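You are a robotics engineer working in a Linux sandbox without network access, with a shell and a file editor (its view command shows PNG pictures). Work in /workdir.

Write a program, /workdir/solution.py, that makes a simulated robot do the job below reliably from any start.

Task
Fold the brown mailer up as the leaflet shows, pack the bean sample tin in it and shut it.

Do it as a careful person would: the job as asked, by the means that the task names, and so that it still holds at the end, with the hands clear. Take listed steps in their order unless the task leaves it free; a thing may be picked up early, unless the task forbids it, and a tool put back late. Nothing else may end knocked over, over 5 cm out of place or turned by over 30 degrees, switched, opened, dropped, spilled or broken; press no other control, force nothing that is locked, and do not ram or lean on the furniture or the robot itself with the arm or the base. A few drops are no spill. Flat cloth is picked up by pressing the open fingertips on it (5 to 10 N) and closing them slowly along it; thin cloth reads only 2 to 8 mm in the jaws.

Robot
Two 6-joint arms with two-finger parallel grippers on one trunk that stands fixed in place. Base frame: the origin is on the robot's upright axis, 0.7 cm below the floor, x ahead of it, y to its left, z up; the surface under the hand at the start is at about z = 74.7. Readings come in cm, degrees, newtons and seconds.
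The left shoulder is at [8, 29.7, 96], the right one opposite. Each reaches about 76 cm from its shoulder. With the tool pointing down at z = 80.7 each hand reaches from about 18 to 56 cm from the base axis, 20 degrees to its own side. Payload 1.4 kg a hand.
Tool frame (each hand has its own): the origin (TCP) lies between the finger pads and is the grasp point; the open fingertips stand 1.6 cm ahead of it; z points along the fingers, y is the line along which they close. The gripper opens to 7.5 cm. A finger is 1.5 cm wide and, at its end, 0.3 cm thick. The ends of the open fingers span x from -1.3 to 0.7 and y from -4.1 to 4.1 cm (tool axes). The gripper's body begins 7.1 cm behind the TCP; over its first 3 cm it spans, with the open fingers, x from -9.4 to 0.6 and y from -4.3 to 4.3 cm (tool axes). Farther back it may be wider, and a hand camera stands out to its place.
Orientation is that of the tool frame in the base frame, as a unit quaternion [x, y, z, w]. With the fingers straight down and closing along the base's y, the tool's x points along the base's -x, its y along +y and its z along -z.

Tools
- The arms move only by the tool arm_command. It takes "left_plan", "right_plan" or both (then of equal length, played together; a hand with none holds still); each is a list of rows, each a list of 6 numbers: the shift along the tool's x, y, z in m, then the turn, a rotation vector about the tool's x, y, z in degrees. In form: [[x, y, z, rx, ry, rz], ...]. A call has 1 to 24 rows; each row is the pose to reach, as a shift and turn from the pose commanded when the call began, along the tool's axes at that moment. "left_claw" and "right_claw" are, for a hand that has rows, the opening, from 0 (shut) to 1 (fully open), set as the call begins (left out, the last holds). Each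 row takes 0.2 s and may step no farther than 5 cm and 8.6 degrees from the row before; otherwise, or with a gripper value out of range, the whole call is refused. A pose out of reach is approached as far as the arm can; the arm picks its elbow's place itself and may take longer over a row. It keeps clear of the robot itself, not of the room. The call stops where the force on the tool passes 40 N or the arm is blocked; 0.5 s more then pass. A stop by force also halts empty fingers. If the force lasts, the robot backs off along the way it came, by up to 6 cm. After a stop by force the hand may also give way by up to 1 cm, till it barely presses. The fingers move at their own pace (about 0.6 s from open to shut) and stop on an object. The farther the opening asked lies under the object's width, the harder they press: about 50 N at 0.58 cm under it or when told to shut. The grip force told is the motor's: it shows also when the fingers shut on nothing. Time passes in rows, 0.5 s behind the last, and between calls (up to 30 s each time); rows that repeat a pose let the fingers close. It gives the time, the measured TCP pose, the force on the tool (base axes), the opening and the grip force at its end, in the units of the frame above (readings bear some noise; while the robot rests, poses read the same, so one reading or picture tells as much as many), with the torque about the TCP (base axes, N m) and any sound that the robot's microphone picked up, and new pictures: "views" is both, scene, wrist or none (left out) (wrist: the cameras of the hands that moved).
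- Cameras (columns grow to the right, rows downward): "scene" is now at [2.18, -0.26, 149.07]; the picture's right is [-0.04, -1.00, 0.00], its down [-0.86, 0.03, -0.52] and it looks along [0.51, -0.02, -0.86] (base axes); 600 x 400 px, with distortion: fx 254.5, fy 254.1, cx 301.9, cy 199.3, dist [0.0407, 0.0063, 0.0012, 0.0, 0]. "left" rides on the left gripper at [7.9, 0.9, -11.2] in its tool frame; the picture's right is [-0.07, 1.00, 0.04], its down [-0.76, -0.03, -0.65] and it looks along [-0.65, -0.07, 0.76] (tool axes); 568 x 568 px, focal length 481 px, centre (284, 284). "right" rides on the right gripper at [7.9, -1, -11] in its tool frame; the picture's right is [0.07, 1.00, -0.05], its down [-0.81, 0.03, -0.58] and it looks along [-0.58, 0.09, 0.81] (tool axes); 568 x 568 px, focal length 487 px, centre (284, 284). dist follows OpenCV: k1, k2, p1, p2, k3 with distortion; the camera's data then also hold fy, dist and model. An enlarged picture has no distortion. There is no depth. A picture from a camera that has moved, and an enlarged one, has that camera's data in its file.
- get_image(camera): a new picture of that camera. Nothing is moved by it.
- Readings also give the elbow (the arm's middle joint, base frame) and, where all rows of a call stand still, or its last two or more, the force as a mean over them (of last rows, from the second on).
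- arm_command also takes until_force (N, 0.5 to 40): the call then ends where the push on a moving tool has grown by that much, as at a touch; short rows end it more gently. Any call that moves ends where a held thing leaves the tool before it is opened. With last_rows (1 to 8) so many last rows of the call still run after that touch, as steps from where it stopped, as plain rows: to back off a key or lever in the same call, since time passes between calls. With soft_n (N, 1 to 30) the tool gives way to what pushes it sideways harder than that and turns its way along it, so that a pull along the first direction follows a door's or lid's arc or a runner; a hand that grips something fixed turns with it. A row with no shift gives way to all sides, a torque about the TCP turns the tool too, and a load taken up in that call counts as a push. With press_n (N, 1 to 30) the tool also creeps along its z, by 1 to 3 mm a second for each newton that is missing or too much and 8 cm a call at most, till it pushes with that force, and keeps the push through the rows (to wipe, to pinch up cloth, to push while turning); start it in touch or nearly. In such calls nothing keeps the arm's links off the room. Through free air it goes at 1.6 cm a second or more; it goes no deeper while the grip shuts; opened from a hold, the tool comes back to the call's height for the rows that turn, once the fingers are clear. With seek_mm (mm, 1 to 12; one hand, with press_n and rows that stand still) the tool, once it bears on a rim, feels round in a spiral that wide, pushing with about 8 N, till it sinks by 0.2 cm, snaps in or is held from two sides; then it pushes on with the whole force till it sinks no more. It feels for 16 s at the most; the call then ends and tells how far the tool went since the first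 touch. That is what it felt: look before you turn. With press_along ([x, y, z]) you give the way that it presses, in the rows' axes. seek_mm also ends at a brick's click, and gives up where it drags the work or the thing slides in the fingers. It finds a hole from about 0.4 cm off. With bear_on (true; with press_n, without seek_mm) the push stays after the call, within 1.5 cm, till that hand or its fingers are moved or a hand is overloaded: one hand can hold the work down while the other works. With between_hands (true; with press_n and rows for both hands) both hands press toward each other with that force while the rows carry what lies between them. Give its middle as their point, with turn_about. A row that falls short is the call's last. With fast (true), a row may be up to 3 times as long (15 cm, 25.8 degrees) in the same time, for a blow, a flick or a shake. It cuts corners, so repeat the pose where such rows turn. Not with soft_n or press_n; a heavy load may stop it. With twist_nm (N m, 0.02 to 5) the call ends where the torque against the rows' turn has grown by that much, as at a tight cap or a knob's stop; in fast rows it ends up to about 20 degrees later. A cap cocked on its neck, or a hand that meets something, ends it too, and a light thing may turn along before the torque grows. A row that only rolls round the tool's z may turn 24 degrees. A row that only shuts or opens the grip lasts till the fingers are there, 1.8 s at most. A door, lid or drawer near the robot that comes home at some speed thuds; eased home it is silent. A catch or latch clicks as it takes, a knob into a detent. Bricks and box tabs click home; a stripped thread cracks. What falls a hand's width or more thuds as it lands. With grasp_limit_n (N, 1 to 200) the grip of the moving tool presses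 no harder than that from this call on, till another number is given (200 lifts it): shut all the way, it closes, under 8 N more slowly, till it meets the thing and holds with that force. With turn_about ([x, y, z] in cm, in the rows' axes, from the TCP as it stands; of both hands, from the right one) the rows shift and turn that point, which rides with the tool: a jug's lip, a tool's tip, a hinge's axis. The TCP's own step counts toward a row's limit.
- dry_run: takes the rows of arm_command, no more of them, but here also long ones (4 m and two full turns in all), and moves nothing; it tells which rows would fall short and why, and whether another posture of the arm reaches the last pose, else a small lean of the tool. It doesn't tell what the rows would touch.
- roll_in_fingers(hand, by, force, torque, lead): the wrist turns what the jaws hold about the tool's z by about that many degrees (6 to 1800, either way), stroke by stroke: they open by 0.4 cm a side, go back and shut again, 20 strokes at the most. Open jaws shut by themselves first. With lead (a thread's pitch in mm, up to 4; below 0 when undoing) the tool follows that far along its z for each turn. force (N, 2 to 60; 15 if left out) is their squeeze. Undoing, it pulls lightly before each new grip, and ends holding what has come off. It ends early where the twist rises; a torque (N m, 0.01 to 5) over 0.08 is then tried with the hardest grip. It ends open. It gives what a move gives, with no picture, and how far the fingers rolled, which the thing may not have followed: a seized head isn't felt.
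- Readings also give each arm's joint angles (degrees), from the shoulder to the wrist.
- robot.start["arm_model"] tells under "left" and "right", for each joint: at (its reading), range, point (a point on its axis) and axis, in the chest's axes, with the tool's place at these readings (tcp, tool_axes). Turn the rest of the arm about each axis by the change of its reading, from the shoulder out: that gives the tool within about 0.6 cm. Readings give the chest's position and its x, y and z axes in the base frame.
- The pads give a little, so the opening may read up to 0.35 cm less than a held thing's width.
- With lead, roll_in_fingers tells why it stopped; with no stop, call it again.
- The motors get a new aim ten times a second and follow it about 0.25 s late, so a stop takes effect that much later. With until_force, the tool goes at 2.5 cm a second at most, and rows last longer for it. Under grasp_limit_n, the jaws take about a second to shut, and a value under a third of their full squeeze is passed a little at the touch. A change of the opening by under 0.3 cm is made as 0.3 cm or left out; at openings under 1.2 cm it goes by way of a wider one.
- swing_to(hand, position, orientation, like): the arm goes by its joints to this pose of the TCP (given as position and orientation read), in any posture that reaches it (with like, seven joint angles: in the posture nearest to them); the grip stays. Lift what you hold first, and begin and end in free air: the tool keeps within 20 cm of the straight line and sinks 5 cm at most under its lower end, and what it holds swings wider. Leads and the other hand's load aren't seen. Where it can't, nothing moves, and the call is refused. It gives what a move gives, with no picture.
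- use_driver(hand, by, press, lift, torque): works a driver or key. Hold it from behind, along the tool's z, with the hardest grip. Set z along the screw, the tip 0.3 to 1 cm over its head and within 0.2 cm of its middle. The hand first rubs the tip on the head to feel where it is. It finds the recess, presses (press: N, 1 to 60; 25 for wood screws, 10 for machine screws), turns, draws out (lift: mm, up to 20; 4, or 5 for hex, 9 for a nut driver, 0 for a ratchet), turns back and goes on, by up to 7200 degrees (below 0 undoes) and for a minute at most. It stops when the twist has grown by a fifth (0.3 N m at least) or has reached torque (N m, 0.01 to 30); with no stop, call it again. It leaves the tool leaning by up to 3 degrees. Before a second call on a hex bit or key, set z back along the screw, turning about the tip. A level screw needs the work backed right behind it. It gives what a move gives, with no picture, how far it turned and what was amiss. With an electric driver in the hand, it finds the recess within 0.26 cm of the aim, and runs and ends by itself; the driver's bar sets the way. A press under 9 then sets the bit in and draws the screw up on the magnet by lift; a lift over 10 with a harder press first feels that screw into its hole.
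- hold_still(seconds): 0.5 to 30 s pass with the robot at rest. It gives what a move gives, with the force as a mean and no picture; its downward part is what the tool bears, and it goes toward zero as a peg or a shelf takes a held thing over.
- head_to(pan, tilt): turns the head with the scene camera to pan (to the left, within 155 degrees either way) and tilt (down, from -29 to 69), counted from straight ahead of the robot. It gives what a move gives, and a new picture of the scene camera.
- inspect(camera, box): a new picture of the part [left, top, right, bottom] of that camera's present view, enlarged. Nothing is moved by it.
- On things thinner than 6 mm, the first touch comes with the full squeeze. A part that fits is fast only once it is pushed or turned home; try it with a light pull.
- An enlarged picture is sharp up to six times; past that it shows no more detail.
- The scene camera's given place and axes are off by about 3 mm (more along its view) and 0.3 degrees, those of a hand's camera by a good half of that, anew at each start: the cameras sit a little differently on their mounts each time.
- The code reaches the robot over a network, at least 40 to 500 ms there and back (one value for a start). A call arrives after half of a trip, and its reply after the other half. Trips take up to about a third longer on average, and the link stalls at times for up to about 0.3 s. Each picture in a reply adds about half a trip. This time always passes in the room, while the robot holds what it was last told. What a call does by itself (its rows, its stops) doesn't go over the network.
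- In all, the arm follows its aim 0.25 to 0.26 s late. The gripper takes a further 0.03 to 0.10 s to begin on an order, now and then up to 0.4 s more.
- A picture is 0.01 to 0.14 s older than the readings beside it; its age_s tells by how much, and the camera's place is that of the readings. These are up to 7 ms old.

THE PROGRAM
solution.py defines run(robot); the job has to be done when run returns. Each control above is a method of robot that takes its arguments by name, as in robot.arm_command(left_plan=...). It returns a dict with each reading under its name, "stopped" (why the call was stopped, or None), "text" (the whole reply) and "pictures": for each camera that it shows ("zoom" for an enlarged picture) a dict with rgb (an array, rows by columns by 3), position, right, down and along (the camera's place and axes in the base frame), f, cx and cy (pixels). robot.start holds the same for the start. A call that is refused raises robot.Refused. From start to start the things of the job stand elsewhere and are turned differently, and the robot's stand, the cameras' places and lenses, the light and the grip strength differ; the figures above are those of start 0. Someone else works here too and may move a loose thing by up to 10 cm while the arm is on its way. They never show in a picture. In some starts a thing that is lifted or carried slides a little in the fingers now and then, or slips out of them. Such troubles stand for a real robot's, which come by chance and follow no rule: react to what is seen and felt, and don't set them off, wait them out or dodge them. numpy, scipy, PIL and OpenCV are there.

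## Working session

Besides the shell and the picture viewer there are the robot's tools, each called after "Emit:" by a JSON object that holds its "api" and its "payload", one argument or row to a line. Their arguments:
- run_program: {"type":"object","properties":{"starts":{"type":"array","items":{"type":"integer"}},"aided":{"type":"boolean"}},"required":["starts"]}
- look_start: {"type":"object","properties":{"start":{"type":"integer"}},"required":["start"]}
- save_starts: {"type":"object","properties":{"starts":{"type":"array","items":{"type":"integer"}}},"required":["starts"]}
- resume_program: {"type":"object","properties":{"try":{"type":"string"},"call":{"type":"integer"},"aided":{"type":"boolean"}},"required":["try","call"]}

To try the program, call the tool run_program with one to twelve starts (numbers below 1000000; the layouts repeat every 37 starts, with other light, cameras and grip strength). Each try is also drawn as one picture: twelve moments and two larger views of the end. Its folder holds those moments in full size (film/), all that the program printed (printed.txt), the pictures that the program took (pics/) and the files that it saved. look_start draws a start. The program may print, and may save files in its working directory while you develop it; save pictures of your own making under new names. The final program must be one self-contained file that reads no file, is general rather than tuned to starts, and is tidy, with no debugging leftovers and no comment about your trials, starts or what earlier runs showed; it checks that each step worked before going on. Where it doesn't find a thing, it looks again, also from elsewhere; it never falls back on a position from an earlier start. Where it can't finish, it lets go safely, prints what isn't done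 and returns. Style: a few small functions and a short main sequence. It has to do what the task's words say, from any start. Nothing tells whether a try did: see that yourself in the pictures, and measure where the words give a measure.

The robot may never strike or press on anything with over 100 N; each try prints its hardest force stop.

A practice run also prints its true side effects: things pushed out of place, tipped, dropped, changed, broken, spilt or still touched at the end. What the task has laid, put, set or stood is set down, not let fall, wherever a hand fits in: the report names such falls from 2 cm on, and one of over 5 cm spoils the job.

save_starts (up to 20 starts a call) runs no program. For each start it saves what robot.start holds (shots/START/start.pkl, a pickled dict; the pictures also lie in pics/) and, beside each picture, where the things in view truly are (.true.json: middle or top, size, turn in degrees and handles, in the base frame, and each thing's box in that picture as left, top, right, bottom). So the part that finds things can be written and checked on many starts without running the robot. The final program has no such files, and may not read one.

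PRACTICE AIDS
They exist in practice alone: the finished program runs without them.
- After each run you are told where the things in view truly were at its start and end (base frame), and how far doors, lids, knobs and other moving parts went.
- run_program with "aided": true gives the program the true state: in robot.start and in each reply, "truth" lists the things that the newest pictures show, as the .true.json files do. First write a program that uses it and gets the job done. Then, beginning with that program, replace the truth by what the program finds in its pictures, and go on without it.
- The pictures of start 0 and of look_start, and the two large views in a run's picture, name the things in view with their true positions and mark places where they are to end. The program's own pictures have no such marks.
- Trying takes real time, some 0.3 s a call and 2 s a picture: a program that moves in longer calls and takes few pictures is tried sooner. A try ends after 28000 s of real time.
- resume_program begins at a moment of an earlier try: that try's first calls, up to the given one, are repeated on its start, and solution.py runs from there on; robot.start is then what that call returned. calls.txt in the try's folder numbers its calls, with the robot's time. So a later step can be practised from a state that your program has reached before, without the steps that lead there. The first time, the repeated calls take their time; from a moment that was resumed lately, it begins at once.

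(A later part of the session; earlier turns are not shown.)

```bash
cd /workdir && for s in 1 2 9 14; do echo "== $s"; VI=1 W=200 ./ft 110 $s "fold the back" | head -32; done
```

```text
== 1
## 267 back 519s
 lean 38 [1.6 1.1 1]
 hold [-6 10] [.5 -.2 -.9] [-.9 -.1 -.5] -18 .4
 274 around r tip [4.7 -8.6 2.4] err [-.1 .1 .1] m33 
 275 pinched .22 r tip [4.5 -8 2.8] err [-.3 .1 .2] m34 MOVED [-.1 .1 .1 -.4] tilt 1 front=58 
 282 top r tip [4.7 4.8 15.9] err [-.1 0 -.2] m10 MOVED [5.6 .1 6.6 .4] tilt 80 front=20 back=80 
 291 left r tip [8.6 -12 10.6] err [-.2 .2 .2] m24 front=40 back=29 
 LOOK 2 moved [-.2 -.2 .6] | vision 1195 [.1 0 -.1] 
 plan lid [16.4 3.8 2.3 3 1.6 1 .4 .4 .3 .3 .3] [(75, 15, -60), (75, 0, -40), (45, 0, -40)]
Trying to raise the front and back wall: the right hand has no room at the lid
 LOOK 3 moved [-.1 0 .1] | vision 1196 [.1 0 -.1] 
## 295 raise the front and back wall 649s
 plan lid [16.4 3.8 2.3 3 1.6 1 .4 .4 .3 .3 .3] [(75, 15, -60), (75, 0, -40), (45, 0, -40)]
Trying to raise the front and back wall: the right hand has no room at the lid
 LOOK 4 moved [-.1 0 .1] | vision 1195 [.1 0 -.1] 
## 296 raise the front and back wall 666s
 plan lid [16.4 3.8 2.3 3 1.6 1 .4 .4 .3 .3 .3] [(75, 15, -60), (75, 0, -40), (45, 0, -40)]
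Trying to raise the front and back wall: the right hand has no room at the lid
 LOOK 5 moved [-.1 0 .1] | vision 1195 [.1 0 -.1] 
## 297 raise the front and back wall 680s
 plan lid [16.4 3.8 2.3 3 1.6 1 .4 .4 .3 .3 .3] [(75, 15, -60), (75, 0, -40), (45, 0, -40)]
Trying to raise the front and back wall: the right hand has no room at the lid
 LOOK 6 moved [-.1 0 .1] | vision 1196 [.1 0 -.1] 
== 2
## 249 back 504s
 lean 45 [.9 1.7 .6]
 hold [-8.5 10] [.3 -.2 -1] [-1 0 -.3] -18 .7
 256 around r tip [3.9 -8.8 2.3] err [-.1 .1 .1] m34 
 257 pinched .23 r tip [3.7 -8.1 3] err [-.3 0 .4] m35 MOVED [-.1 .1 .2 -.8] tilt 2 front=57 
 264 top r tip [4 4.9 16] err [0 0 -.1] m18 MOVED [5.7 -.1 6.6 .9] tilt 80 front=20 back=80 
 272 left r tip [8.5 -11.8 10.3] err [-.1 .1 .3] m24 front=40 back=30 
 LOOK 2 moved [-.1 -.2 -.4] | vision 1243 [0 .1 .1] 
 plan lid [15.1 4.2 2.3 1.6 1.3 .9 .4 .4 .3 .3 .3] [(60, 15, -60), (75, 0, -40), (45, 0, -40)]
Trying to raise the front and back wall: the right hand has no room at the lid
 LOOK 3 moved [0 -.1 -.1] | vision 1243 [0 .1 .1] 
## 276 raise the front and back wall 629s
 plan lid [15.1 4.2 2.3 1.6 1.3 .9 .4 .4 .3 .3 .3] [(60, 15, -60), (75, 0, -40), (45, 0, -40)]
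Trying to raise the front and back wall: the right hand has no room at the lid
 LOOK 4 moved [0 -.1 -.1] | vision 1242 [0 .1 .1] 
## 277 raise the front and back wall 639s
 plan lid [15.1 4.2 2.3 1.6 1.3 .9 .4 .4 .3 .3 .3] [(60, 15, -60), (75, 0, -40), (45, 0, -40)]
Trying to raise the front and back wall: the right hand has no room at the lid
 LOOK 5 moved [0 -.1 -.1] | vision 1242 [0 .1 .1] 
## 278 raise the front and back wall 650s
 plan lid [15.1 4.2 2.3 1.6 1.3 .9 .4 .4 .3 .3 .3] [(60, 15, -60), (75, 0, -40), (45, 0, -40)]
Trying to raise the front and back wall: the right hand has no room at the lid
 LOOK 6 moved [0 -.1 -.1] | vision 1242 [0 .1 .1] 
== 9
## 282 back 645s
 lean 30 [1.5 1.2 .9]
 hold [-8.5 10] [.3 -.2 -1] [-1 0 -.3] -18 .7
 289 around r tip [5.4 -9.4 1.8] err [-.2 0 -0] m26 
 290 pinched .22 r tip [5.2 -8.1 2.9] err [-.5 0 .3] m28 front=59 
 297 top r tip [5.5 4.9 16.1] err [-.2 0 0] m10 MOVED [5.6 0 6.5 1.2] tilt 78 front=21 back=78 
 306 left r tip [8.9 -12.2 10.9] err [0 .2 .1] m21 MOVED [.1 -.1 -.1 1.3] front=38 back=30 
 LOOK 3 moved [.1 0 1.2] | vision 1252 [-.1 0 .1] 
 plan lid [16.3 5.1 2.9 2.9 2.2 .9 .4 .4 .3 .3 .3] [(60, 30, -80), (75, 0, -40), (45, 0, -40)]
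Trying to raise the front and back wall: the right hand has no room at the lid
 LOOK 4 moved [.1 0 -.1] | vision 1252 [-.1 0 -.2] 
## 310 raise the front and back wall 802s
 plan lid [16.5 5.2 2.9 2.9 2.1 .9 .4 .4 .3 .3 .3] [(60, 30, -80), (75, 0, -40), (45, 0, -40)]
Trying to raise the front and back wall: the right hand has no room at the lid
 LOOK 5 moved [.1 0 .2] | vision 1252 [-.1 0 -.2] 
## 311 raise the front and back wall 812s
 plan lid [16.5 5.2 2.9 2.9 2.1 .9 .4 .4 .3 .3 .3] [(60, 30, -80), (75, 0, -40), (45, 0, -40)]
Trying to raise the front and back wall: the right hand has no room at the lid
 LOOK 6 moved [.1 0 .2] | vision 1252 [-.1 0 -.2] 
## 312 raise the front and back wall 821s
 plan lid [16.5 5.2 2.9 2.9 2.1 .9 .4 .4 .3 .3 .3] [(60, 30, -80), (75, 0, -40), (45, 0, -40)]
Trying to raise the front and back wall: the right hand has no room at the lid
 LOOK 7 moved [.1 0 .2] | vision 1252 [-.1 0 -.2] 
== 14
## 286 back 562s
 lean 45 [.9 2 .9]
 hold [-8.5 10] [.3 -.2 -1] [-1 0 -.3] -18 .7
 293 around r tip [4.3 -9.5 1.8] err [.3 -.1 -.1] m21 
 294 pinched .21 r tip [3.8 -8 3] err [-.2 .1 .4] m24 MOVED [0 .1 .1 -.3] tilt 1 front=58 
 301 top r tip [4.1 4.7 16] err [.1 -.2 -0] m24 MOVED [5.5 -.1 6.5 .7] tilt 78 front=22 back=78 
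 310 left r tip [8.5 -11.7 10.1] err [-.1 .2 .1] m14 front=37 back=29 
 LOOK 2 moved [.3 .1 -.1] | vision 1267 [0 0 .1] 
 plan lid [18.4 5.2 3 3.1 2 1 .4 .4 .3 .3 .3] [(75, 15, -80), (75, 0, -40), (45, 0, -40)]
Trying to raise the front and back wall: the right hand has no room at the lid
 LOOK 3 moved [0 0 -.1] | vision 1273 [0 0 .1] 
## 314 raise the front and back wall 698s
 plan lid [18.4 5.2 3 3.1 2 1 .4 .4 .3 .3 .3] [(75, 15, -80), (75, 0, -40), (45, 0, -40)]
Trying to raise the front and back wall: the right hand has no room at the lid
 LOOK 4 moved [0 0 -.1] | vision 1273 [0 0 .1] 
## 315 raise the front and back wall 719s
 plan lid [18.4 5.2 3 3.1 2 1 .4 .4 .3 .3 .3] [(75, 15, -80), (75, 0, -40), (45, 0, -40)]
Trying to raise the front and back wall: the right hand has no room at the lid
 LOOK 5 moved [0 0 -.1] | vision 1272 [0 0 .1] 
## 316 raise the front and back wall 739s
 plan lid [18.4 5.2 3 3.1 2 1 .4 .4 .3 .3 .3] [(75, 15, -80), (75, 0, -40), (45, 0, -40)]
Trying to raise the front and back wall: the right hand has no room at the lid
 LOOK 6 moved [0 0 -.1] | vision 1273 [0 0 .1] 
```

```bash
cd /workdir && cat m6_skills.py; for s in 12 18 3 11 13 15 5 7; do grep -A1 -m1 -B2 "plan lid" runs/110_start$s/full.txt | grep 'plan lid\|left [rl]' | cut -c1-150; done
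```

```text
# ---------------------------------------------------------------- handling card

def tip(point, z, x=-V, force=NIL):
    return Pose(np.array(point, float), axes(z, x), np.array(force, float))


def slant(right, front=0):
    """The way the fingers point when the hand leans so far to the right and to the front."""
    return unit([-sin(right) * cos(front), sin(front), -cos(right) * cos(front)])


def shifted(pose, by, force=NIL):
    return Pose(pose.p + by, pose.R, np.array(force, float))


def backed(pose, by=7):
    return shifted(pose, -by * pose.R[:, 2])


def reach(bench, arm, pose, gap=0):
    bench.travel(arm, bench.mailer.hand(pose), gap)


def bracing(grip, pose):
    """The holding hand's pose that takes up half of the other hand's sideways push."""
    return grip._replace(force=grip.force - .55 * pose.force * (U + V))


def stroke(bench, arm, poses, step=1., **options):
    """Lead a hand through poses that are given in the mailer's axes."""
    ways = {arm: poses}
    if bench.grip is not None:
        ways[bench.other(arm)] = [bench.grip if bench.held == 'ears' else bracing(bench.grip, pose) for pose in poses]
    if not bench.move({arm: list(map(bench.mailer.hand, way)) for arm, way in ways.items()}, step, **options):
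        raise Failed(f'the {arm.name} hand was stopped')


def withdraw(bench, arm, *shifts):
    """Stop pushing, and go by these shifts along the mailer's axes."""
    now = Pose(bench.mailer.local(arm.pose().p), turn(-bench.mailer.place[3] * Z) @ arm.pose().R)
    stroke(bench, arm, [shifted(now, by) for by in np.cumsum([NIL, *shifts], 0)], 1.5)


def pinch(bench, arm, pose, thickness):
    stroke(bench, arm, [pose] * 5, gap=0, grasp_limit_n=200)
    note(bench, 'pinched %.2f' % arm.gap, arm)
    if not .7 * thickness - .11 < arm.gap < thickness + .3:
        raise Failed(f'the card is not in the {arm.name} fingers')


def first_good(options, ease):
    """The first of these options whose ease reaches 1, or else the best one."""
    tried = []
    for option in options:
        tried.append((ease(option), option))
        if tried[-1][0] >= 1:
            break
    return max(tried, key=lambda pair: pair[0])[1]


def leeway(bench, arm, way):
    """How freely the arm can be led through these poses: 1 is ample, 0 is at a limit."""
    things, way = np.vstack([bench.fence, bench.other(arm).body()]), list(map(bench.mailer.hand, way))
    return min(min(arm.angles_for(pose)[1] / 9, inverse(arm.side, *command[:2])[1] / 7, mount_gap(arm.balls(command)) / 1.5,
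                   ball_gap(arm.balls(command), things) / 1.5) for pose, command in zip(way, arm.commands(way)))


HOLD_LEANS = (15, 10), (15, 25), (15, -10), (22, 0), (30, 10), (30, 25), (30, -10), (36, -3), (15, 40), (45, 10), (45, -10), (42, 25)


def blunt(R):
    """Whether shut fingers so turned press with both tips; with one tip under the other they pick up thin sheets."""
    return abs(R[2, 1]) < .53


def hold(bench, arm, spots, way, force, swept=NOTHING):
    """Press the card down at one of these spots, clear of the other hand's way."""
    other, hand = bench.other(arm), bench.mailer.hand
    hardest = max(way, key=lambda pose: norm(pose.force[:2]))
    way = list(map(hand, way))
    passing = np.vstack([other.balls(pose, 2) for pose in (way + other.commands(way))[::-1 - len(way) // 6]]) + [0, 0, 0, 1]
    things = np.vstack([bench.things(), swept, passing])

    def ease(grip):
        commands = arm.commands([hand(grip), hand(bracing(grip, hardest))])
        margin = min(arm.angles_for(hand(grip))[1], *(inverse(arm.side, *c[:2])[1] for c in commands)) / 4 - 1
        if margin < 0 or bench.inland(hand(grip).p) < 1.5 or max(norm(c.p - hand(grip).p) for c in commands) > 13.5:
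            return -9
        balls = np.vstack([arm.balls(c) for c in commands])
        room = min(1, margin, bench.room(arm, hand(grip), things, True), ball_gap(balls, passing), mount_gap(balls))
        return room - 4 * (1 + grip.force[2] / force)
    hands = [axes(slant(-arm.side * right, front), turn(roll * Z) @ -V) for (right, front), roll in
             product(HOLD_LEANS, (0, 30, -30, 60, -60, 90, -90))]
    grip = first_good((Pose(np.array((*spot, CARD)[:3]), R, -force * share * Z)
                       for share, R, spot in product((1, .85, .72, .6), filter(blunt, hands), spots)), ease)
    print('  hold', grip.p[:2], grip.R[:, 2], grip.R[:, 0], round(grip.force[2]), round(ease(grip), 1))
    if ease(grip) < -4:
        raise Failed(f'the {arm.name} hand finds no hold')
    bear_down(bench, arm, grip)


def bear_down(bench, arm, grip):
    reach(bench, arm, shifted(grip, 2.5 * Z))
    stroke(bench, arm, [shifted(grip, NIL), grip])
    bench.holder, bench.grip = arm, grip


def let_go(bench, upright=False):
    arm, grip, held = bench.holder, bench.grip, bench.held
    bench.holder = bench.grip = bench.held = None
    if held == 'front':
        bench.mailer.folds['front'] = 90 if upright else 48
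        grip = front_grip(arm, max(60, bench.mailer.folds['front']))
    if held in ('front', 'side'):
        stroke(bench, arm, [shifted(grip, NIL, -6 * Z)])
        stroke(bench, arm, [shifted(grip, NIL)], gap=4)
    withdraw(bench, arm, -5.5 * (held in ('front', 'side')) * grip.R[:, 2], 3 * Z)


Edge = namedtuple('Edge', 'panel spot R push bend')


def prying(mailer, edge, angle, extra=0):
    bend = edge.bend * min(1, angle / 18) + extra
    return pushing(mailer, edge.panel, angle, (*edge.spot, 0), edge.R, bend, edge.push)


def pry(bench, arm, edge, top):
    """Butt the fingertips against a panel's free edge and carry it up by friction. Gives the angle reached."""
    mailer, out = bench.mailer, PANELS[edge.panel].out
    start = prying(mailer, edge, 0)
    seat = Z if bench.inland(mailer.world(start.p)) > 0 else Z / 8
    reach(bench, arm, shifted(start, 1.8 * out + 3 * Z))
    stroke(bench, arm, [shifted(start, off * out, -down * seat - inward * out) for off, down, inward in
                        ((1.2, 0, 0), (1.2, 4, 0), (.1, 4, 7), (.1, 8, 3), (.1, 6, edge.push), (0, 0, edge.push))], .7)
    reached, extra = -9, 1
    while extra < 8:
        finger = mailer.local(arm.pose().p)
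        angle = mailer.angle_of(edge.panel, finger)
        miss = (finger - prying(mailer, edge, angle).p) @ out
        print('%.0f' % angle, end=' ')
        if abs(miss) > 1.5:
            break
        reached, extra = angle, extra + .5 * (angle < reached + 1)
        if reached > top:
            break
        stroke(bench, arm, [prying(mailer, edge, max(angle, 0) + 4, extra)], .15)
    withdraw(bench, arm, (3 + 6 * (1 - cos(min(reached, 90)))) * out)
    note(bench, 'pried')
    return reached


def pushing(mailer, name, angle, point, R, force, inward=0):
    """The pose that pushes on this point of a panel when that is folded so far."""
    mailer = mailer.bent(name, angle)
    along, up = mailer.ways(name)
    return Pose(mailer.folded(name, np.array(point, float)), R, force * up - inward * along)


def touching(mailer, name, spot, R, force=0):
    """The pose at which the shut fingers, with their tips over this spot of a panel's face, just touch it."""
    frame = mailer.folded(name, np.array([spot, NIL, U, V, -Z if spot[2] else Z]))
    point, ways = frame[0], frame[2:] - frame[1]
    balls = SHUT_HAND[:, :3] @ (ways @ R).T + (*spot[:2], 0)
    aside = (balls[:, :2] @ RIMS[name][:, :2].T + RIMS[name][:, 2]).max(1, initial=0)
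    over = aside < SHUT_HAND[:, 3]
    off = max(balls[over, 2] + np.sqrt(SHUT_HAND[over, 3] ** 2 - aside[over] ** 2))
    return Pose(point - off * ways[2], R, force * ways[2]), off


def cheapest_path(costs, steps):
    """One choice from each row of costs, such that they are least together with the steps between them."""
    total, links = costs[0], []
    for row in costs[1:]:
        links.append((total + steps).argmin(1))
        total = (total + steps).min(1) + row
    path = [total.argmin()]
    for link in links[::-1]:
        path.insert(0, link[path[0]])
    return path


def plan_fold(bench, arm, name, spots, states, doors):
    """Hands' orientations for pushing on these spots of a panel through these states of the mailer.

    They keep clear of all else, and in the states numbered by doors the hand can be drawn back."""
    hands = np.array([axes(slant(-arm.side * out, front), -V + Z) @ turn(roll * Z) for out, front, roll in
                      product(range(-15, 76, 15), range(-15, 61, 15), range(-120, 121, 20))])

    def strain(pose, things, least):
        margin = arm.angles_for(pose)[1]
        return 99 if margin < least else max(0, 12 + least - margin) / 5 + 2 * max(0, 2 - bench.room(arm, pose, things, True))

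    def cost(k, R, things):
        pose, off = touching(states[k], name, spots[k], R)
        found = 99 if off > 5 or pose.p[2] < .2 else off + strain(bench.mailer.hand(pose), things, 6)
        return found + (k in doors and found < 99 and strain(bench.mailer.hand(backed(pose)), things, 1))
    costs, fixed = [], np.vstack([bench.fence, tin_balls(bench.tin), bench.other(arm).body()])
    for k, state in enumerate(states):
        things = np.vstack([fixed, state.balls(set(PANELS) - set(family(name)))])
        costs.append([cost(k, R, things) for R in hands])
    path = cheapest_path(np.array(costs), 4 * np.expm1(3 - np.einsum('aij,bij->ab', hands, hands)))
    print('  plan', name, np.array([row[k] for row, k in zip(costs, path)]), [(k // 78 * 15 - 15, k // 13 % 6 * 15 - 15, k % 13 * 20 - 120) for k in map(int, path[::len(path) // 2 - 1 or 1])])
    if max(row[k] for row, k in zip(costs, path)) > 15:
        raise Failed(f'the {arm.name} hand has no room at the {name}')
    return hands[path]


Sweep = namedtuple('Sweep', 'name way out rest')


def plan_sweep(bench, arm, name, spot, top, rest, force, by=None, give=None, start=None):
    """Plan to fold a crease to the top angle by a spot of its panel, or of the one named, while another gives way.

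    With start, the fingers begin on that spot and slide over to the other."""
    mailer, now, start, by = bench.mailer, bench.mailer.folds[name], np.array(start or spot, float), by or name
    way, radius = np.sign(top - now), (start - PANELS[name].hinge) @ PANELS[name].out
    angles = np.linspace(now - way * (4 + 60 / radius), top, int(abs(top - now) / 14) + 3)
    spots = start + np.clip(way * (angles - now - 10) / 55, 0, 1)[:, None] * (spot - start)
    forces = force * np.clip(way * (angles - now) / (12 + .8 * max(0, now)), 0, 1)
    states = [mailer.bent(name, angle) for angle in angles]
    for (state, spot, force), (kin, stiffness) in product(zip(states, spots, forces), (give or {}).items()):
        lever = state.folded(by, spot) - state.folded(kin, PANELS[kin].hinge)
        state.folds[kin] += np.cross(lever, force * state.ways(by)[1]) @ np.cross(*state.ways(kin)) / stiffness
    out = max(0, np.argmin(abs(angles - rest)) - 1)
    hands = plan_fold(bench, arm, by, spots, states, (0, out))
    return Sweep(name, [touching(state, by, *push)[0] for state, *push in zip(states, spots, hands, forces)], out, rest)


def sweep(bench, arm, plan):
    """Push a panel as planned, let it spring back to its rest, and draw the fingers off it."""
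    name, way, out, rest = plan
    reach(bench, arm, backed(way[0]))
    stroke(bench, arm, way[:1], 1.5)
    follow(bench, arm, way[1:] + way[-1:])
    note(bench, 'top', arm)
    bench.mailer.folds[name] = rest
    stroke(bench, arm, eased(way[:out:-1]) + [backed(way[out], 0), backed(way[out])], 1.5)


def eased(way):
    return [pose._replace(force=pose.force / 2) for pose in way]


def follow(bench, arm, way, watched=U + V + Z, until=lambda finger: False):
    """Go through poses one by one, and push harder or softer wherever the fingers trail or run ahead."""
    extra = NIL
    for pose in way:
        arm.goal = arm.pose()._replace(force=arm.goal.force)
        stroke(bench, arm, [shifted(pose, NIL, pose.force + extra)], .7)
        finger = bench.mailer.local(arm.pose().p)
        miss = (pose.p - finger) * watched
        extra = np.clip(extra + .9 * np.clip(miss, -1.2, 1.2), -3.5, 3.5)
        trace(bench, arm, extra)
        if until(finger):
            return
        if norm(miss) > 2.8:
            raise Failed(f'the {arm.name} hand strayed from its way')


def push_through(bench, arm, way, slack):
    """Go slowly through poses at which the fingers bear on the card, and see that they get to each."""
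    for pose in way:
        stroke(bench, arm, [pose], .35)
        note(bench, 'push', arm)
        if norm(bench.mailer.local(arm.pose().p) - pose.p) > slack:
            raise Failed(f'the {arm.name} fingers slid off the card')
   272 left r tip [  8.7 -12.1  10.5] err [-0.   0.1  0.1] m13 front=40 back=29 
  plan lid [7.5 2.2 2.3 3.  2.2 1.  0.4 0.4 0.3 0.3 0.3] [(75, 15, -60), (75, 0, -40), (45, 0, -40)]
   278 left r tip [  8.5 -12.   10.6] err [-0.3  0.2  0.2] m18 front=39 back=29 
  plan lid [9.3 2.5 1.9 2.5 3.1 1.2 0.4 0.4 0.3 0.3 0.3] [(60, 30, -40), (75, 0, -20), (45, 0, -40)]
   227 left l tip [ -8.9 -12.2  10.9] err [-0.   0.2 -0. ] m21 front=40 back=29 
  plan lid [6.3 2.6 2.2 2.9 2.2 0.9 0.4 0.4 0.3 0.3 0.3] [(60, 30, -40), (75, 0, -40), (45, 0, -40)]
   301 left r tip [  8.5 -11.9  10.1] err [-0.1  0.   0.2] m12 MOVED [-0.4 -0.4  0.  -0.5] tilt 0 front=40 back=30 
  plan lid [9.5 2.7 2.3 3.  1.6 0.9 0.4 0.3 0.2 0.2 0.2] [(60, 15, -60), (60, 0, -40), (45, -15, -40)]
   279 left l tip [ -9.  -12.6  11.5] err [ 0.1  0.2 -0. ] m33 front=42 back=30 
  plan lid [5.2 2.4 2.  2.5 2.3 1.  0.4 0.4 0.3 0.3 0.3] [(60, 30, -40), (75, 0, -40), (45, 0, -40)]
   271 left r tip [  8.5 -11.7  10.2] err [-0.1  0.2  0.2] m11 MOVED [-0.2 -0.3  0.   0.4] tilt 0 front=37 back=30 
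  plan lid [5.1 2.2 2.3 3.  2.2 1.  0.4 0.4 0.3 0.3 0.3] [(60, 15, -60), (75, 0, -40), (45, 0, -40)]
   277 left r tip [  8.6 -12.1  10.6] err [-0.2  0.1  0.2] m13 front=38 back=30 
  plan lid [4.9 2.2 2.2 2.9 2.1 0.9 0.4 0.3 0.2 0.2 0.2] [(60, 15, -60), (75, 0, -40), (45, -15, -40)]
  plan lid [11.3  4.   2.2  3.3  3.6  1.1  0.4  0.4  0.3  0.3  0.3] [(60, 30, -40), (75, 15, -60), (45, 0, -40)]
```

```bash
cd /workdir && for s in 0 2 4 6 8 10 12 16 17 18 19; do grep -m1 -B2 "plan lid" runs/107_start$s/full.txt | grep 'plan lid\|left [rl]' | sed 's/.*front=/front=/' | cut -c1-60 | tr '\n' ' '; echo; done; cat ld.py; grep -n "RIGHT_HAND_ROOM" m[1-9]_*.py; cat m6_tidy.py
```

```text
front=42 back=32    plan lid [3.3 2.1 2.7 3.1 1.2 0.5 0.4 0.4 0.3 0.3] [(75, 1 
front=38 back=31 RbackE=0    plan lid [10.9  3.7  2.7  3.1  1.   0.7  0.4  0.4  0.3  0. 
front=41 back=32    plan lid [3.6 2.4 2.8 3.  1.9 0.7 0.4 0.4 0.3 0.3] [(60, 3 
   370 left l tip [ -8.5 -11.6  10.3] err [0.1 0.3 0.3] m12    plan lid [9.1 3.1 3.6 2.5 3.2 2.  0.6 0.4 0.3 0.3 0.3] [(6 
  plan lid [6.7 2.3 2.5 2.8 1.  0.5 0.4 0.4 0.3 0.3] [(60, 1 
front=42 back=30    plan lid [11.3  3.1  2.2  2.9  1.5  0.9  0.4  0.4  0.3  0. 
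front=42 back=32    plan lid [3.5 2.5 2.7 3.  1.9 0.5 0.4 0.4 0.3 0.3] [(75, 3 
front=41 back=32    plan lid [10.7  2.4  2.7  3.   1.2  0.5  0.4  0.4  0.3  0. 
front=39 back=31    plan lid [9.3 2.8 1.9 2.3 2.2 0.9 0.4 0.4 0.3 0.3 0.3] [(6 
front=38 back=32    plan lid [3.6 2.4 2.8 3.  1.8 0.7 0.4 0.4 0.3 0.3] [(60, 3 
front=38 back=32    plan lid [8.1 2.3 2.7 3.  1.2 0.5 0.4 0.4 0.3 0.3] [(60, 1 
# offline: load a checkpoint ->  b=load('103_start2/c563')
exec(open('/workdir/dl.py').read())
np.set_printoptions(precision=1)
def load(path):
    n,st=pickle.load(open('runs/'+path+'.ck','rb'));b=Bench(Fake)
    for a,d in zip(b.arms,st.pop('arms')): a.__dict__.update({k:Pose(*v[1:]) if isinstance(v,tuple) else v for k,v in d.items()})
    b.mailer.__dict__.update(st.pop('mailer'));del st['robot'];b.__dict__.update(st)
    if b.grip is not None: b.grip=Pose(*b.grip[1:]);b.holder=getattr(b,b.holder)
    return b
m6_tidy.py:6:RIGHT_HAND_ROOM = np.array([[28, -2, 2, 7], [33, -2, 2, 7]])
m9_main.py:93:                          there.footprint() + [0, 0, 0, 1.5], placed(there, RIGHT_HAND_ROOM)])


# ---------------------------------------------------------------- making room

BEST_STATION = np.array([41, 2, TABLE_GUESS, -90])
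RIGHT_HAND_ROOM = np.array([[28, -2, 2, 7], [33, -2, 2, 7]])
DRAG_SPOTS = [*product(['base'], (0, 7, -7), [0]), *product(['back'], (0, 7, -7), [9.5]), *product(['lid'], (0, 7, -7), [19]),
              ('left outer', -14, 0), ('left inner', -21, 0), ('right outer', 14, 0), ('right inner', 21, 0)]


def ridge(arm):
    return np.array([-10.5 * arm.side, 0, WALL + CARD])


def placed(mailer, balls):
    return np.column_stack([mailer.world(balls[:, :3]), balls[:, 3]])


def choose_station(bench):
    """Where the blank should lie: on the table, in reach of both arms, and with room beside the leaflet."""
    def cost(place):
        mailer = Mailer(place)
        inland = bench.inland(mailer.world(np.array([[12, 0, 0], [9, -5, 0], [-18, -10, 0]])))
        lacks = [2.5 - ball_gap(mailer.footprint(), bench.fence), 3 - min(inland)]
        return np.sum(np.clip(lacks, 0, None) ** 2) + np.sum(((mailer.place - BEST_STATION) / [2, 7, 1, 5]) ** 2)
    return np.array(min(product((40, 41, 42), range(-7, 17), [bench.mailer.place[2]], (-93, -90, -88)), key=cost))


def slide_path(start, goal, clearance):
    """Places along the table from start to goal, by a detour if the straight way has too little clearance."""
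    def path(shift, share):
        via = (start + goal) / 2 + [*shift, 0, share * (goal[3] - start[3])]
        return np.vstack([np.linspace(start, via, 6)[:-1], np.linspace(via, goal, 6)])
    wanted = min(1.5, clearance(start), clearance(goal)) - .5
    return first_good((path(*option) for option in product(sorted(product(range(-12, 13, 4), repeat=2), key=norm), (0, .4, -.4))),
                      lambda places: min(map(clearance, places)) - wanted + 1)


def blank_path(bench, things):
    return slide_path(bench.mailer.place, bench.station,
                      lambda place: min(ball_gap(Mailer(place).footprint(), things), bench.inland(place[:3]) - 9))


def sliding(places, spot, R, force):
    """The poses of a fingertip that bears on a spot of a thing and slides it through these places."""
    points = np.array([Mailer(place).world(np.array(spot)) for place in places])
    pulls = [NIL, *(.42 * step / max(norm(step), .02) for step in np.diff(points, axis=0))]
    return ([Pose(points[0] + 3 * Z, R), Pose(points[0], R)] + [Pose(p, R, force * (pull - Z)) for p, pull in zip(points, pulls)]
            + [Pose(points[-1], R, -force * Z), Pose(points[-1], R), Pose(points[-1] + 3 * Z, R)])


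def way_ease(bench, arm, way, scenes):
    """How freely the arm goes along a sliding way; scenes are the things around at its successive places."""
    def ease(pose, command, things):
        things = things[things[:, 2] + things[:, 3] > pose.p[2] + 1]
        return min(arm.angles_for(pose)[1] / 10, bench.room(arm, pose, things, True) / 2.5, bench.inland(pose.p) / 2,
                   mount_gap(arm.balls(command)) / 1.5)
    poses = way[2:-3:2]
    return min(map(ease, poses, arm.commands(poses), scenes[::2]))


def slide(bench, ways):
    """Go along sliding ways, and at their ends pull harder till the fingers have got there."""
    def go(parts):
        if not bench.move(parts, 1.):
            raise Failed('a hand was stopped while it slid something')
    for arm, way in ways.items():
        bench.travel(arm, way[0], 0)
    go({arm: way[1:3] for arm, way in ways.items()})
    if any(abs(arm.pose().p - way[2].p)[2] > 1.4 for arm, way in ways.items()):
        raise Failed('the fingers did not land on what they were to slide')
    ends = {arm: shifted(way[-4], arm.pose().p - way[2].p, way[-4].force) for arm, way in ways.items()}
    go({arm: way[3:-3] for arm, way in ways.items()})
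    for _ in range(6):
        misses = {arm: np.clip(end.p - arm.pose().p, -1, 1) * (U + V) for arm, end in ends.items()}
        if max(map(norm, misses.values())) < .25:
            break
        go({arm: [arm.goal._replace(force=arm.goal.force + 1.3 * miss)] for arm, miss in misses.items()})
    go({arm: [shifted(pose, (arm.pose().p - pose.p) * (U + V), pose.force) for pose in way[-3:]] for arm, way in ways.items()})


def drag_mailer(bench):
    """Press both hands on level parts of the mailer and slide it a part of its way to the station."""
    places = blank_path(bench, np.vstack([bench.fence, tin_balls(bench.tin)]))
    places = places[abs(places[:, 3] - places[0, 3]) < 42]
    spots = [bench.mailer.folded(name, np.array([u, v, CARD])) for name, u, v in DRAG_SPOTS]
    spots = [spot for spot in spots if spot[2] < 1] + [ridge(arm) for arm in bench.arms if arm.name + ' top' in bench.locked]
    scenes = [np.vstack([bench.fence, Mailer(place, bench.mailer.folds).balls()]) for place in places]

    def ways(arm):
        def ease(way):
            return min(1, way_ease(bench, arm, way, scenes))
        hands = [axes(turn(-90 * Z) @ slant(-20 * arm.side, front), turn(roll * Z) @ -U)
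                 for roll, front in product((0, 70, -70), (15, 0, 30))]
        found = [first_good((sliding(places, spot, R, 12) for R in filter(blunt, hands)), ease) for spot in spots]
        return [(way, ease(way)) for way in found]

    def merit(pair):
        (left, a), (right, b) = pair
        gap = min(ball_gap(bench.left.balls(left[k]), bench.right.balls(right[k])) for k in (0, -1))
        return (30 * min(a, b, gap / 9) - abs(norm(left[1].p - right[1].p) - 22)
                - norm(bench.mailer.local((left[1].p + right[1].p) / 2) - 5 * V) / 2)
    (left, _), (right, _) = best = max(product(*map(ways, bench.arms)), key=merit)
    print('  drag', places[-1], bench.mailer.local(left[1].p), bench.mailer.local(right[1].p), round(merit(best)))
    slide(bench, {bench.left: left, bench.right: right})
    bench.mailer.place = places[-1].copy()
    bench.park(*bench.arms)


def pulling(places, out, lean):
    """Ways on which a fingertip's side bears on the tin and draws it through these places."""
    R = axes(sin(lean) * out - cos(lean) * Z, -out)
    return [sliding(places, TIN[2] * Z, R @ turn(roll * Z), 6) for roll in (80, -80, 60, -60)]


def shoving(places, out, lean):
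    """The way on which the fingers' straight edges shove the tin from the first of these places to the last."""
    ahead = unit(places[-1, :3] - places[0, :3])
    rear = abs(ahead @ turn(places[0, 3] * Z)) @ TIN / 2
    start, end = places[[0, -1], :3] - np.outer([rear + 2, TIN[1] / 2], ahead) + 1.9 * Z + lean / 50 * out
    R = axes(sin(lean) * out - cos(lean) * Z, ahead)
    return [Pose(p, R) for p in (start + 5 * Z, start, *np.linspace(start, end, 5), end, end - ahead, end - ahead + 5 * Z)]


def slide_tin(bench, fitness):
    """Pull or shove the tin, as far as one arm can, towards a place whose fitness is 1."""
    def clearance(place, nudge=2.5):
        return min(ball_gap(tin_balls(place), card) + nudge, bench.inland(place[:3]) - 5)

    def ways():
        for count, lean, arm in product((11, 8, 6, 4), (15, 30, 45, 58), bench.arms[::-1]):
            out, shift = unit((places[count // 3, :3] - shoulder(arm.side)) * (U + V)), (places[count - 1] - places[0])[:3]
            if norm(shift) < 3:
                break
            if max(unit(np.diff(places[:count, :3], axis=0)) @ out) < -.5:
                yield from ((arm, way, 0) for way in pulling(places[:count], out, lean))
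            elif norm(shift) < 16 or count == 4:
                for share in 1, .5, 0:
                    aslant = unit(out - share * (out @ unit(shift)) * unit(shift))
                    yield arm, shoving(places[:count], aslant, lean), min(5, 2.1 / sin(lean))
    card = np.vstack([bench.mailer.footprint(), bench.fence])
    goals = [np.array([x, y, *bench.tin[2:]]) for x, y in product(range(30, 76, 2), range(-44, 6, 2))]
    goals = [goal for goal in goals if clearance(goal, 0) > 1 and norm(goal - bench.tin) > 3]
    goals.sort(key=lambda goal: abs(norm(goal[:2] - shoulder(-1)[:2]) - 42) + norm(goal - bench.tin) / 3)
    places = slide_path(bench.tin, first_good(goals, fitness), clearance)
    scenes = [np.vstack([bench.fence, bench.mailer.balls()])] * len(places)
    arm, way, gap = first_good(ways(), lambda option: way_ease(bench, *option[:2], scenes))
    print('  slide', arm.name, round(gap, 1), bench.tin, way[1].p, way[-2].p, places[-1, :2], way[0].R[2], round(way_ease(bench, arm, way, scenes), 1), round(min(map(clearance, places)), 1))
    if gap:
        bench.travel(arm, way[0], gap)
        bench.move({arm: way[1:]}, 1.)
    else:
        slide(bench, {arm: way})
    bench.tin[:2] = way[-1].p[:2]
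    bench.park(arm)
```

```bash
cd /workdir && cat m5_bench.py
```

```text
# ---------------------------------------------------------------- the bench

PARKED = np.array([-60, -15, 95, 72, 90, 0])


class Bench(Rig):
    """The robot with all that it knows of the table, the leaflet, the mailer and the tin."""

    def __init__(self, robot):
        super().__init__(robot)
        self.mailer = Mailer([0, 0, TABLE_GUESS, 0])
        self.tin = self.station = self.edge = self.wide = self.palette = self.holder = self.grip = self.held = None
        self.fence, self.locked, self.tops, self.last_folds = NOTHING, set(), {}, dict(self.mailer.folds)
        self.random = np.random.default_rng(0)

    def inland(self, points):
        """How far points lie from the table's edge."""
        return (points @ self.edge[0] - self.edge[1]).min(-1)

    def things(self):
        return np.vstack([self.fence, tin_balls(self.tin), self.mailer.balls()])

    def other(self, arm):
        return self.left if arm is self.right else self.right

    def near_and_far(self):
        """The arm on whose side the mailer lies, and the other."""
        return self.arms if self.mailer.local(shoulder(0))[0] > 0 else self.arms[::-1]

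    def room(self, arm, pose, things, touching=False):
        """The least distance of the arm from these things, the robot's mount and the table."""
        balls = arm.balls(pose)
        _, _, z, r = balls.T
        return min(ball_gap(balls, things), mount_gap(balls), (z - r)[r > 1.2 * touching].min() - self.mailer.place[2])

    def route(self, arm, goal):
        """A way through free air, even in the joints, with detours as far as they are needed."""
        other = self.other(arm)
        things = np.vstack([self.things(), other.body() + [0, 0, 0, 2]])
        ends = np.array([arm.link_angles(), arm.angles_for(goal)[0]])
        rooms = [min(3, self.room(arm, pose, things) - .3) for pose in (arm.pose(), goal)]
        for attempt in range(600 * (arm.angles_for(goal)[1] > -2)):
            detour = self.random.normal(size=(2, 6)) * [1, 1, 1, 1, .6, 1] + [0, -1, 0, 0, 0, 0]
            knots = np.linspace(*ends, 4) + np.pad(detour, ((1, 1), (0, 0))) * min(attempt / 5, 25)
            knots[1:3] = np.clip(knots[1:3], JOINT_LOW + [8, 8, 40, 8, 8, 8], JOINT_HIGH - 8)
            way = [arm.corrected(q, arm.errors) for a, b in zip(knots, knots[1:])
                   for q in np.linspace(a, b, int(max(abs(b - a) / [3, 3, 3, 5, 5, 6])) + 2)[1:]]
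            if all(arm.angles_for(pose)[1] > -8 and self.room(arm, pose, things) >
                   min(3, *(r + norm(pose.p - end.p) / 6 for r, end in zip(rooms, (way[0], goal)))) for pose in way):
                return way
        raise Failed(f'the {arm.name} hand finds no free way')

    def travel(self, arm, goal, gap=None, **options):
        arm.contact = NIL
        if gap is not None and abs(gap - arm.gap) > .3:
            self.move({arm: [arm.goal]}, gap=gap)
        if not self.move({arm: self.route(arm, goal)}, step=4.4, **options):
            raise Failed(f'the {arm.name} hand was stopped on its way')

    def park(self, *arms):
        for arm in arms:
            home = arm.corrected(PARKED, arm.errors)
            if arm.unsure and inverse(arm.side, *arm.read[:2])[1] < 5 or self.reply[arm.name + '_joint angles'][3] < ELBOW_BEND:
                print('  UNSTICK', arm.name, arm.q)
                self.swing(arm, next(q for q, margin in map(arm.angles_for, self.route(arm, home)) if margin > 10))
            if max(abs(arm.q - PARKED)) > 6:
                self.travel(arm, home)
            if arm.unsure or max(abs(arm.lag())) > 4:
                print('  SWING', arm.name, arm.lag())
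                self.swing(arm, PARKED)

    def look_wide(self, pan=12, tilt=56):
        self.wide = self.take(self.robot.head_to(pan=pan, tilt=tilt))['pictures']['scene']
        return self.wide

    def look_close(self, point, width):
        half = np.array([width / 2, width / 3]) * self.wide['f'] / ((point - self.wide['position']) @ self.wide['along'])
        middle = np.clip(project(self.wide, point), half, [600, 400] - half)
        box = np.r_[middle - half, middle + half].astype(int).tolist()
        self.seen = self.robot.inspect(camera='scene', box=box)
        return self.seen['pictures']['zoom']

    def look_from(self, arm):
        return true_picture(arm, self.robot.get_image(camera=arm.name)['pictures'][arm.name])


GAZES = (12, 56), (-15, 56), (35, 58), (10, 45)
BLANK_CORNERS = [(s * u, v, 0) for u, v in ((17, -8), (17, 8), (12, 14), (10, 25)) for s in (1, -1)]


def find_blank(bench, height_spread=.001):
    for gaze in GAZES:
        place = spot_blank(bench.look_wide(*gaze), bench.mailer.place[2])
        if place is not None:
            pic = bench.look_close(Mailer(place).world(6 * V), 80)
            place, support = fit_blank(pic, place, height_spread)
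            if support > 120:
                bench.mailer, bench.palette = Mailer(place), learn_palette(pic, Mailer(place))
                return
    raise Failed('the flat mailer was not found')


def survey(bench):
    """Find the blank, the table's edge, the leaflet and the tin."""
    bench.move({arm: [Pose(*forward(arm.side, q)[:2]) for q in np.linspace(arm.q, [arm.q[0], *PARKED[1:]], 4)]
                for arm in bench.arms}, step=4)
    bench.park(*bench.arms)
    find_blank(bench, 1.5)
    bench.edge, bench.fence = map_table(bench.wide, bench.mailer)
    find_tin(bench)


def find_tin(bench):
    """Look for the tin from the head, and then behind the mailer from the right hand."""
    def views():
        for gaze in GAZES[:2]:
            for place in spot_tin(bench.look_wide(*gaze), table):
                yield bench.look_close(place[:3] + TIN[2] * Z, 34), place
        for pose in viewpoints(bench, bench.right, 5, [(22, 4, 0), (19, 15, 0), (15, 26, 0), (4, 22, 0)]):
            bench.travel(bench.right, pose)
            pic = bench.look_from(bench.right)
            yield from product([pic], spot_tin(pic, table))
    table, bench.tin = bench.mailer.place[2], None
    bench.tin = next((place for place in starmap(fit_tin, views()) if place is not None), None)
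    bench.park(bench.right)
    if bench.tin is None:
        raise Failed('the tin was not found')


def find_both(bench):
    find_blank(bench)
    find_tin(bench)


def viewpoints(bench, arm, count, spots):
    """Poses, as unlike each other as can be, from which the hand's camera sees these spots in the mailer's axes."""
    things, found = bench.things(), []
    for _ in range(1500):
        lean, tilt, roll, distance = bench.random.uniform([-5, -10, -110, 25], [35, 50, 110, 32])
        R = turn(-lean * V) @ turn(-arm.side * tilt * U) @ axes(-Z, -U) @ turn(roll * Z)
        spot = bench.mailer.world(bench.random.choice(spots))
        pose = Pose(spot - R @ ([7.9, 0, -12.7] + distance * unit([-.4, 0, 1])), R)
        q, margin = arm.angles_for(pose)
        if margin > 10 and bench.inland(spot) > 5 and spot[0] > 26 and bench.room(arm, pose, things) > 4.5:
            found.append((q / [15, 20, 25, 25, 20, 50], pose))
    chosen = [min(found, key=lambda view: norm(view[0] - np.mean([q for q, _ in found], 0)))]
    while len(chosen) < count:
        chosen.append(max(found, key=lambda view: min(norm(view[0] - q) for q, _ in chosen)))
    return [pose for _, pose in chosen[:1] + sorted(chosen[1:], key=lambda view: view[0][5])]


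def calibrate(bench, arm, count):
    """Learn how the arm truly stands at its readings, from its camera's pictures of the flat blank."""
    for _ in range(3):
        rests, views, mailer = [], [], bench.mailer
        for pose in viewpoints(bench, arm, count, BLANK_CORNERS):
            bench.travel(arm, pose)
            bench.take(bench.robot.hold_still(seconds=.5))
            rests.append((arm.q, arm.lag()))
            views.append(take_view(arm, mailer, bench.robot.get_image(camera=arm.name)['pictures'][arm.name]))
        bench.park(arm)
        arm.learn_friction(rests)
        find_blank(bench)
        print('  calibrated', arm.name, bench.mailer.place - mailer.place)
        if max(abs(bench.mailer.place - mailer.place)) < .4 and fit_arm(arm, views) > count / 2:
            return
    raise Failed(f'the {arm.name} arm could not be calibrated')
```

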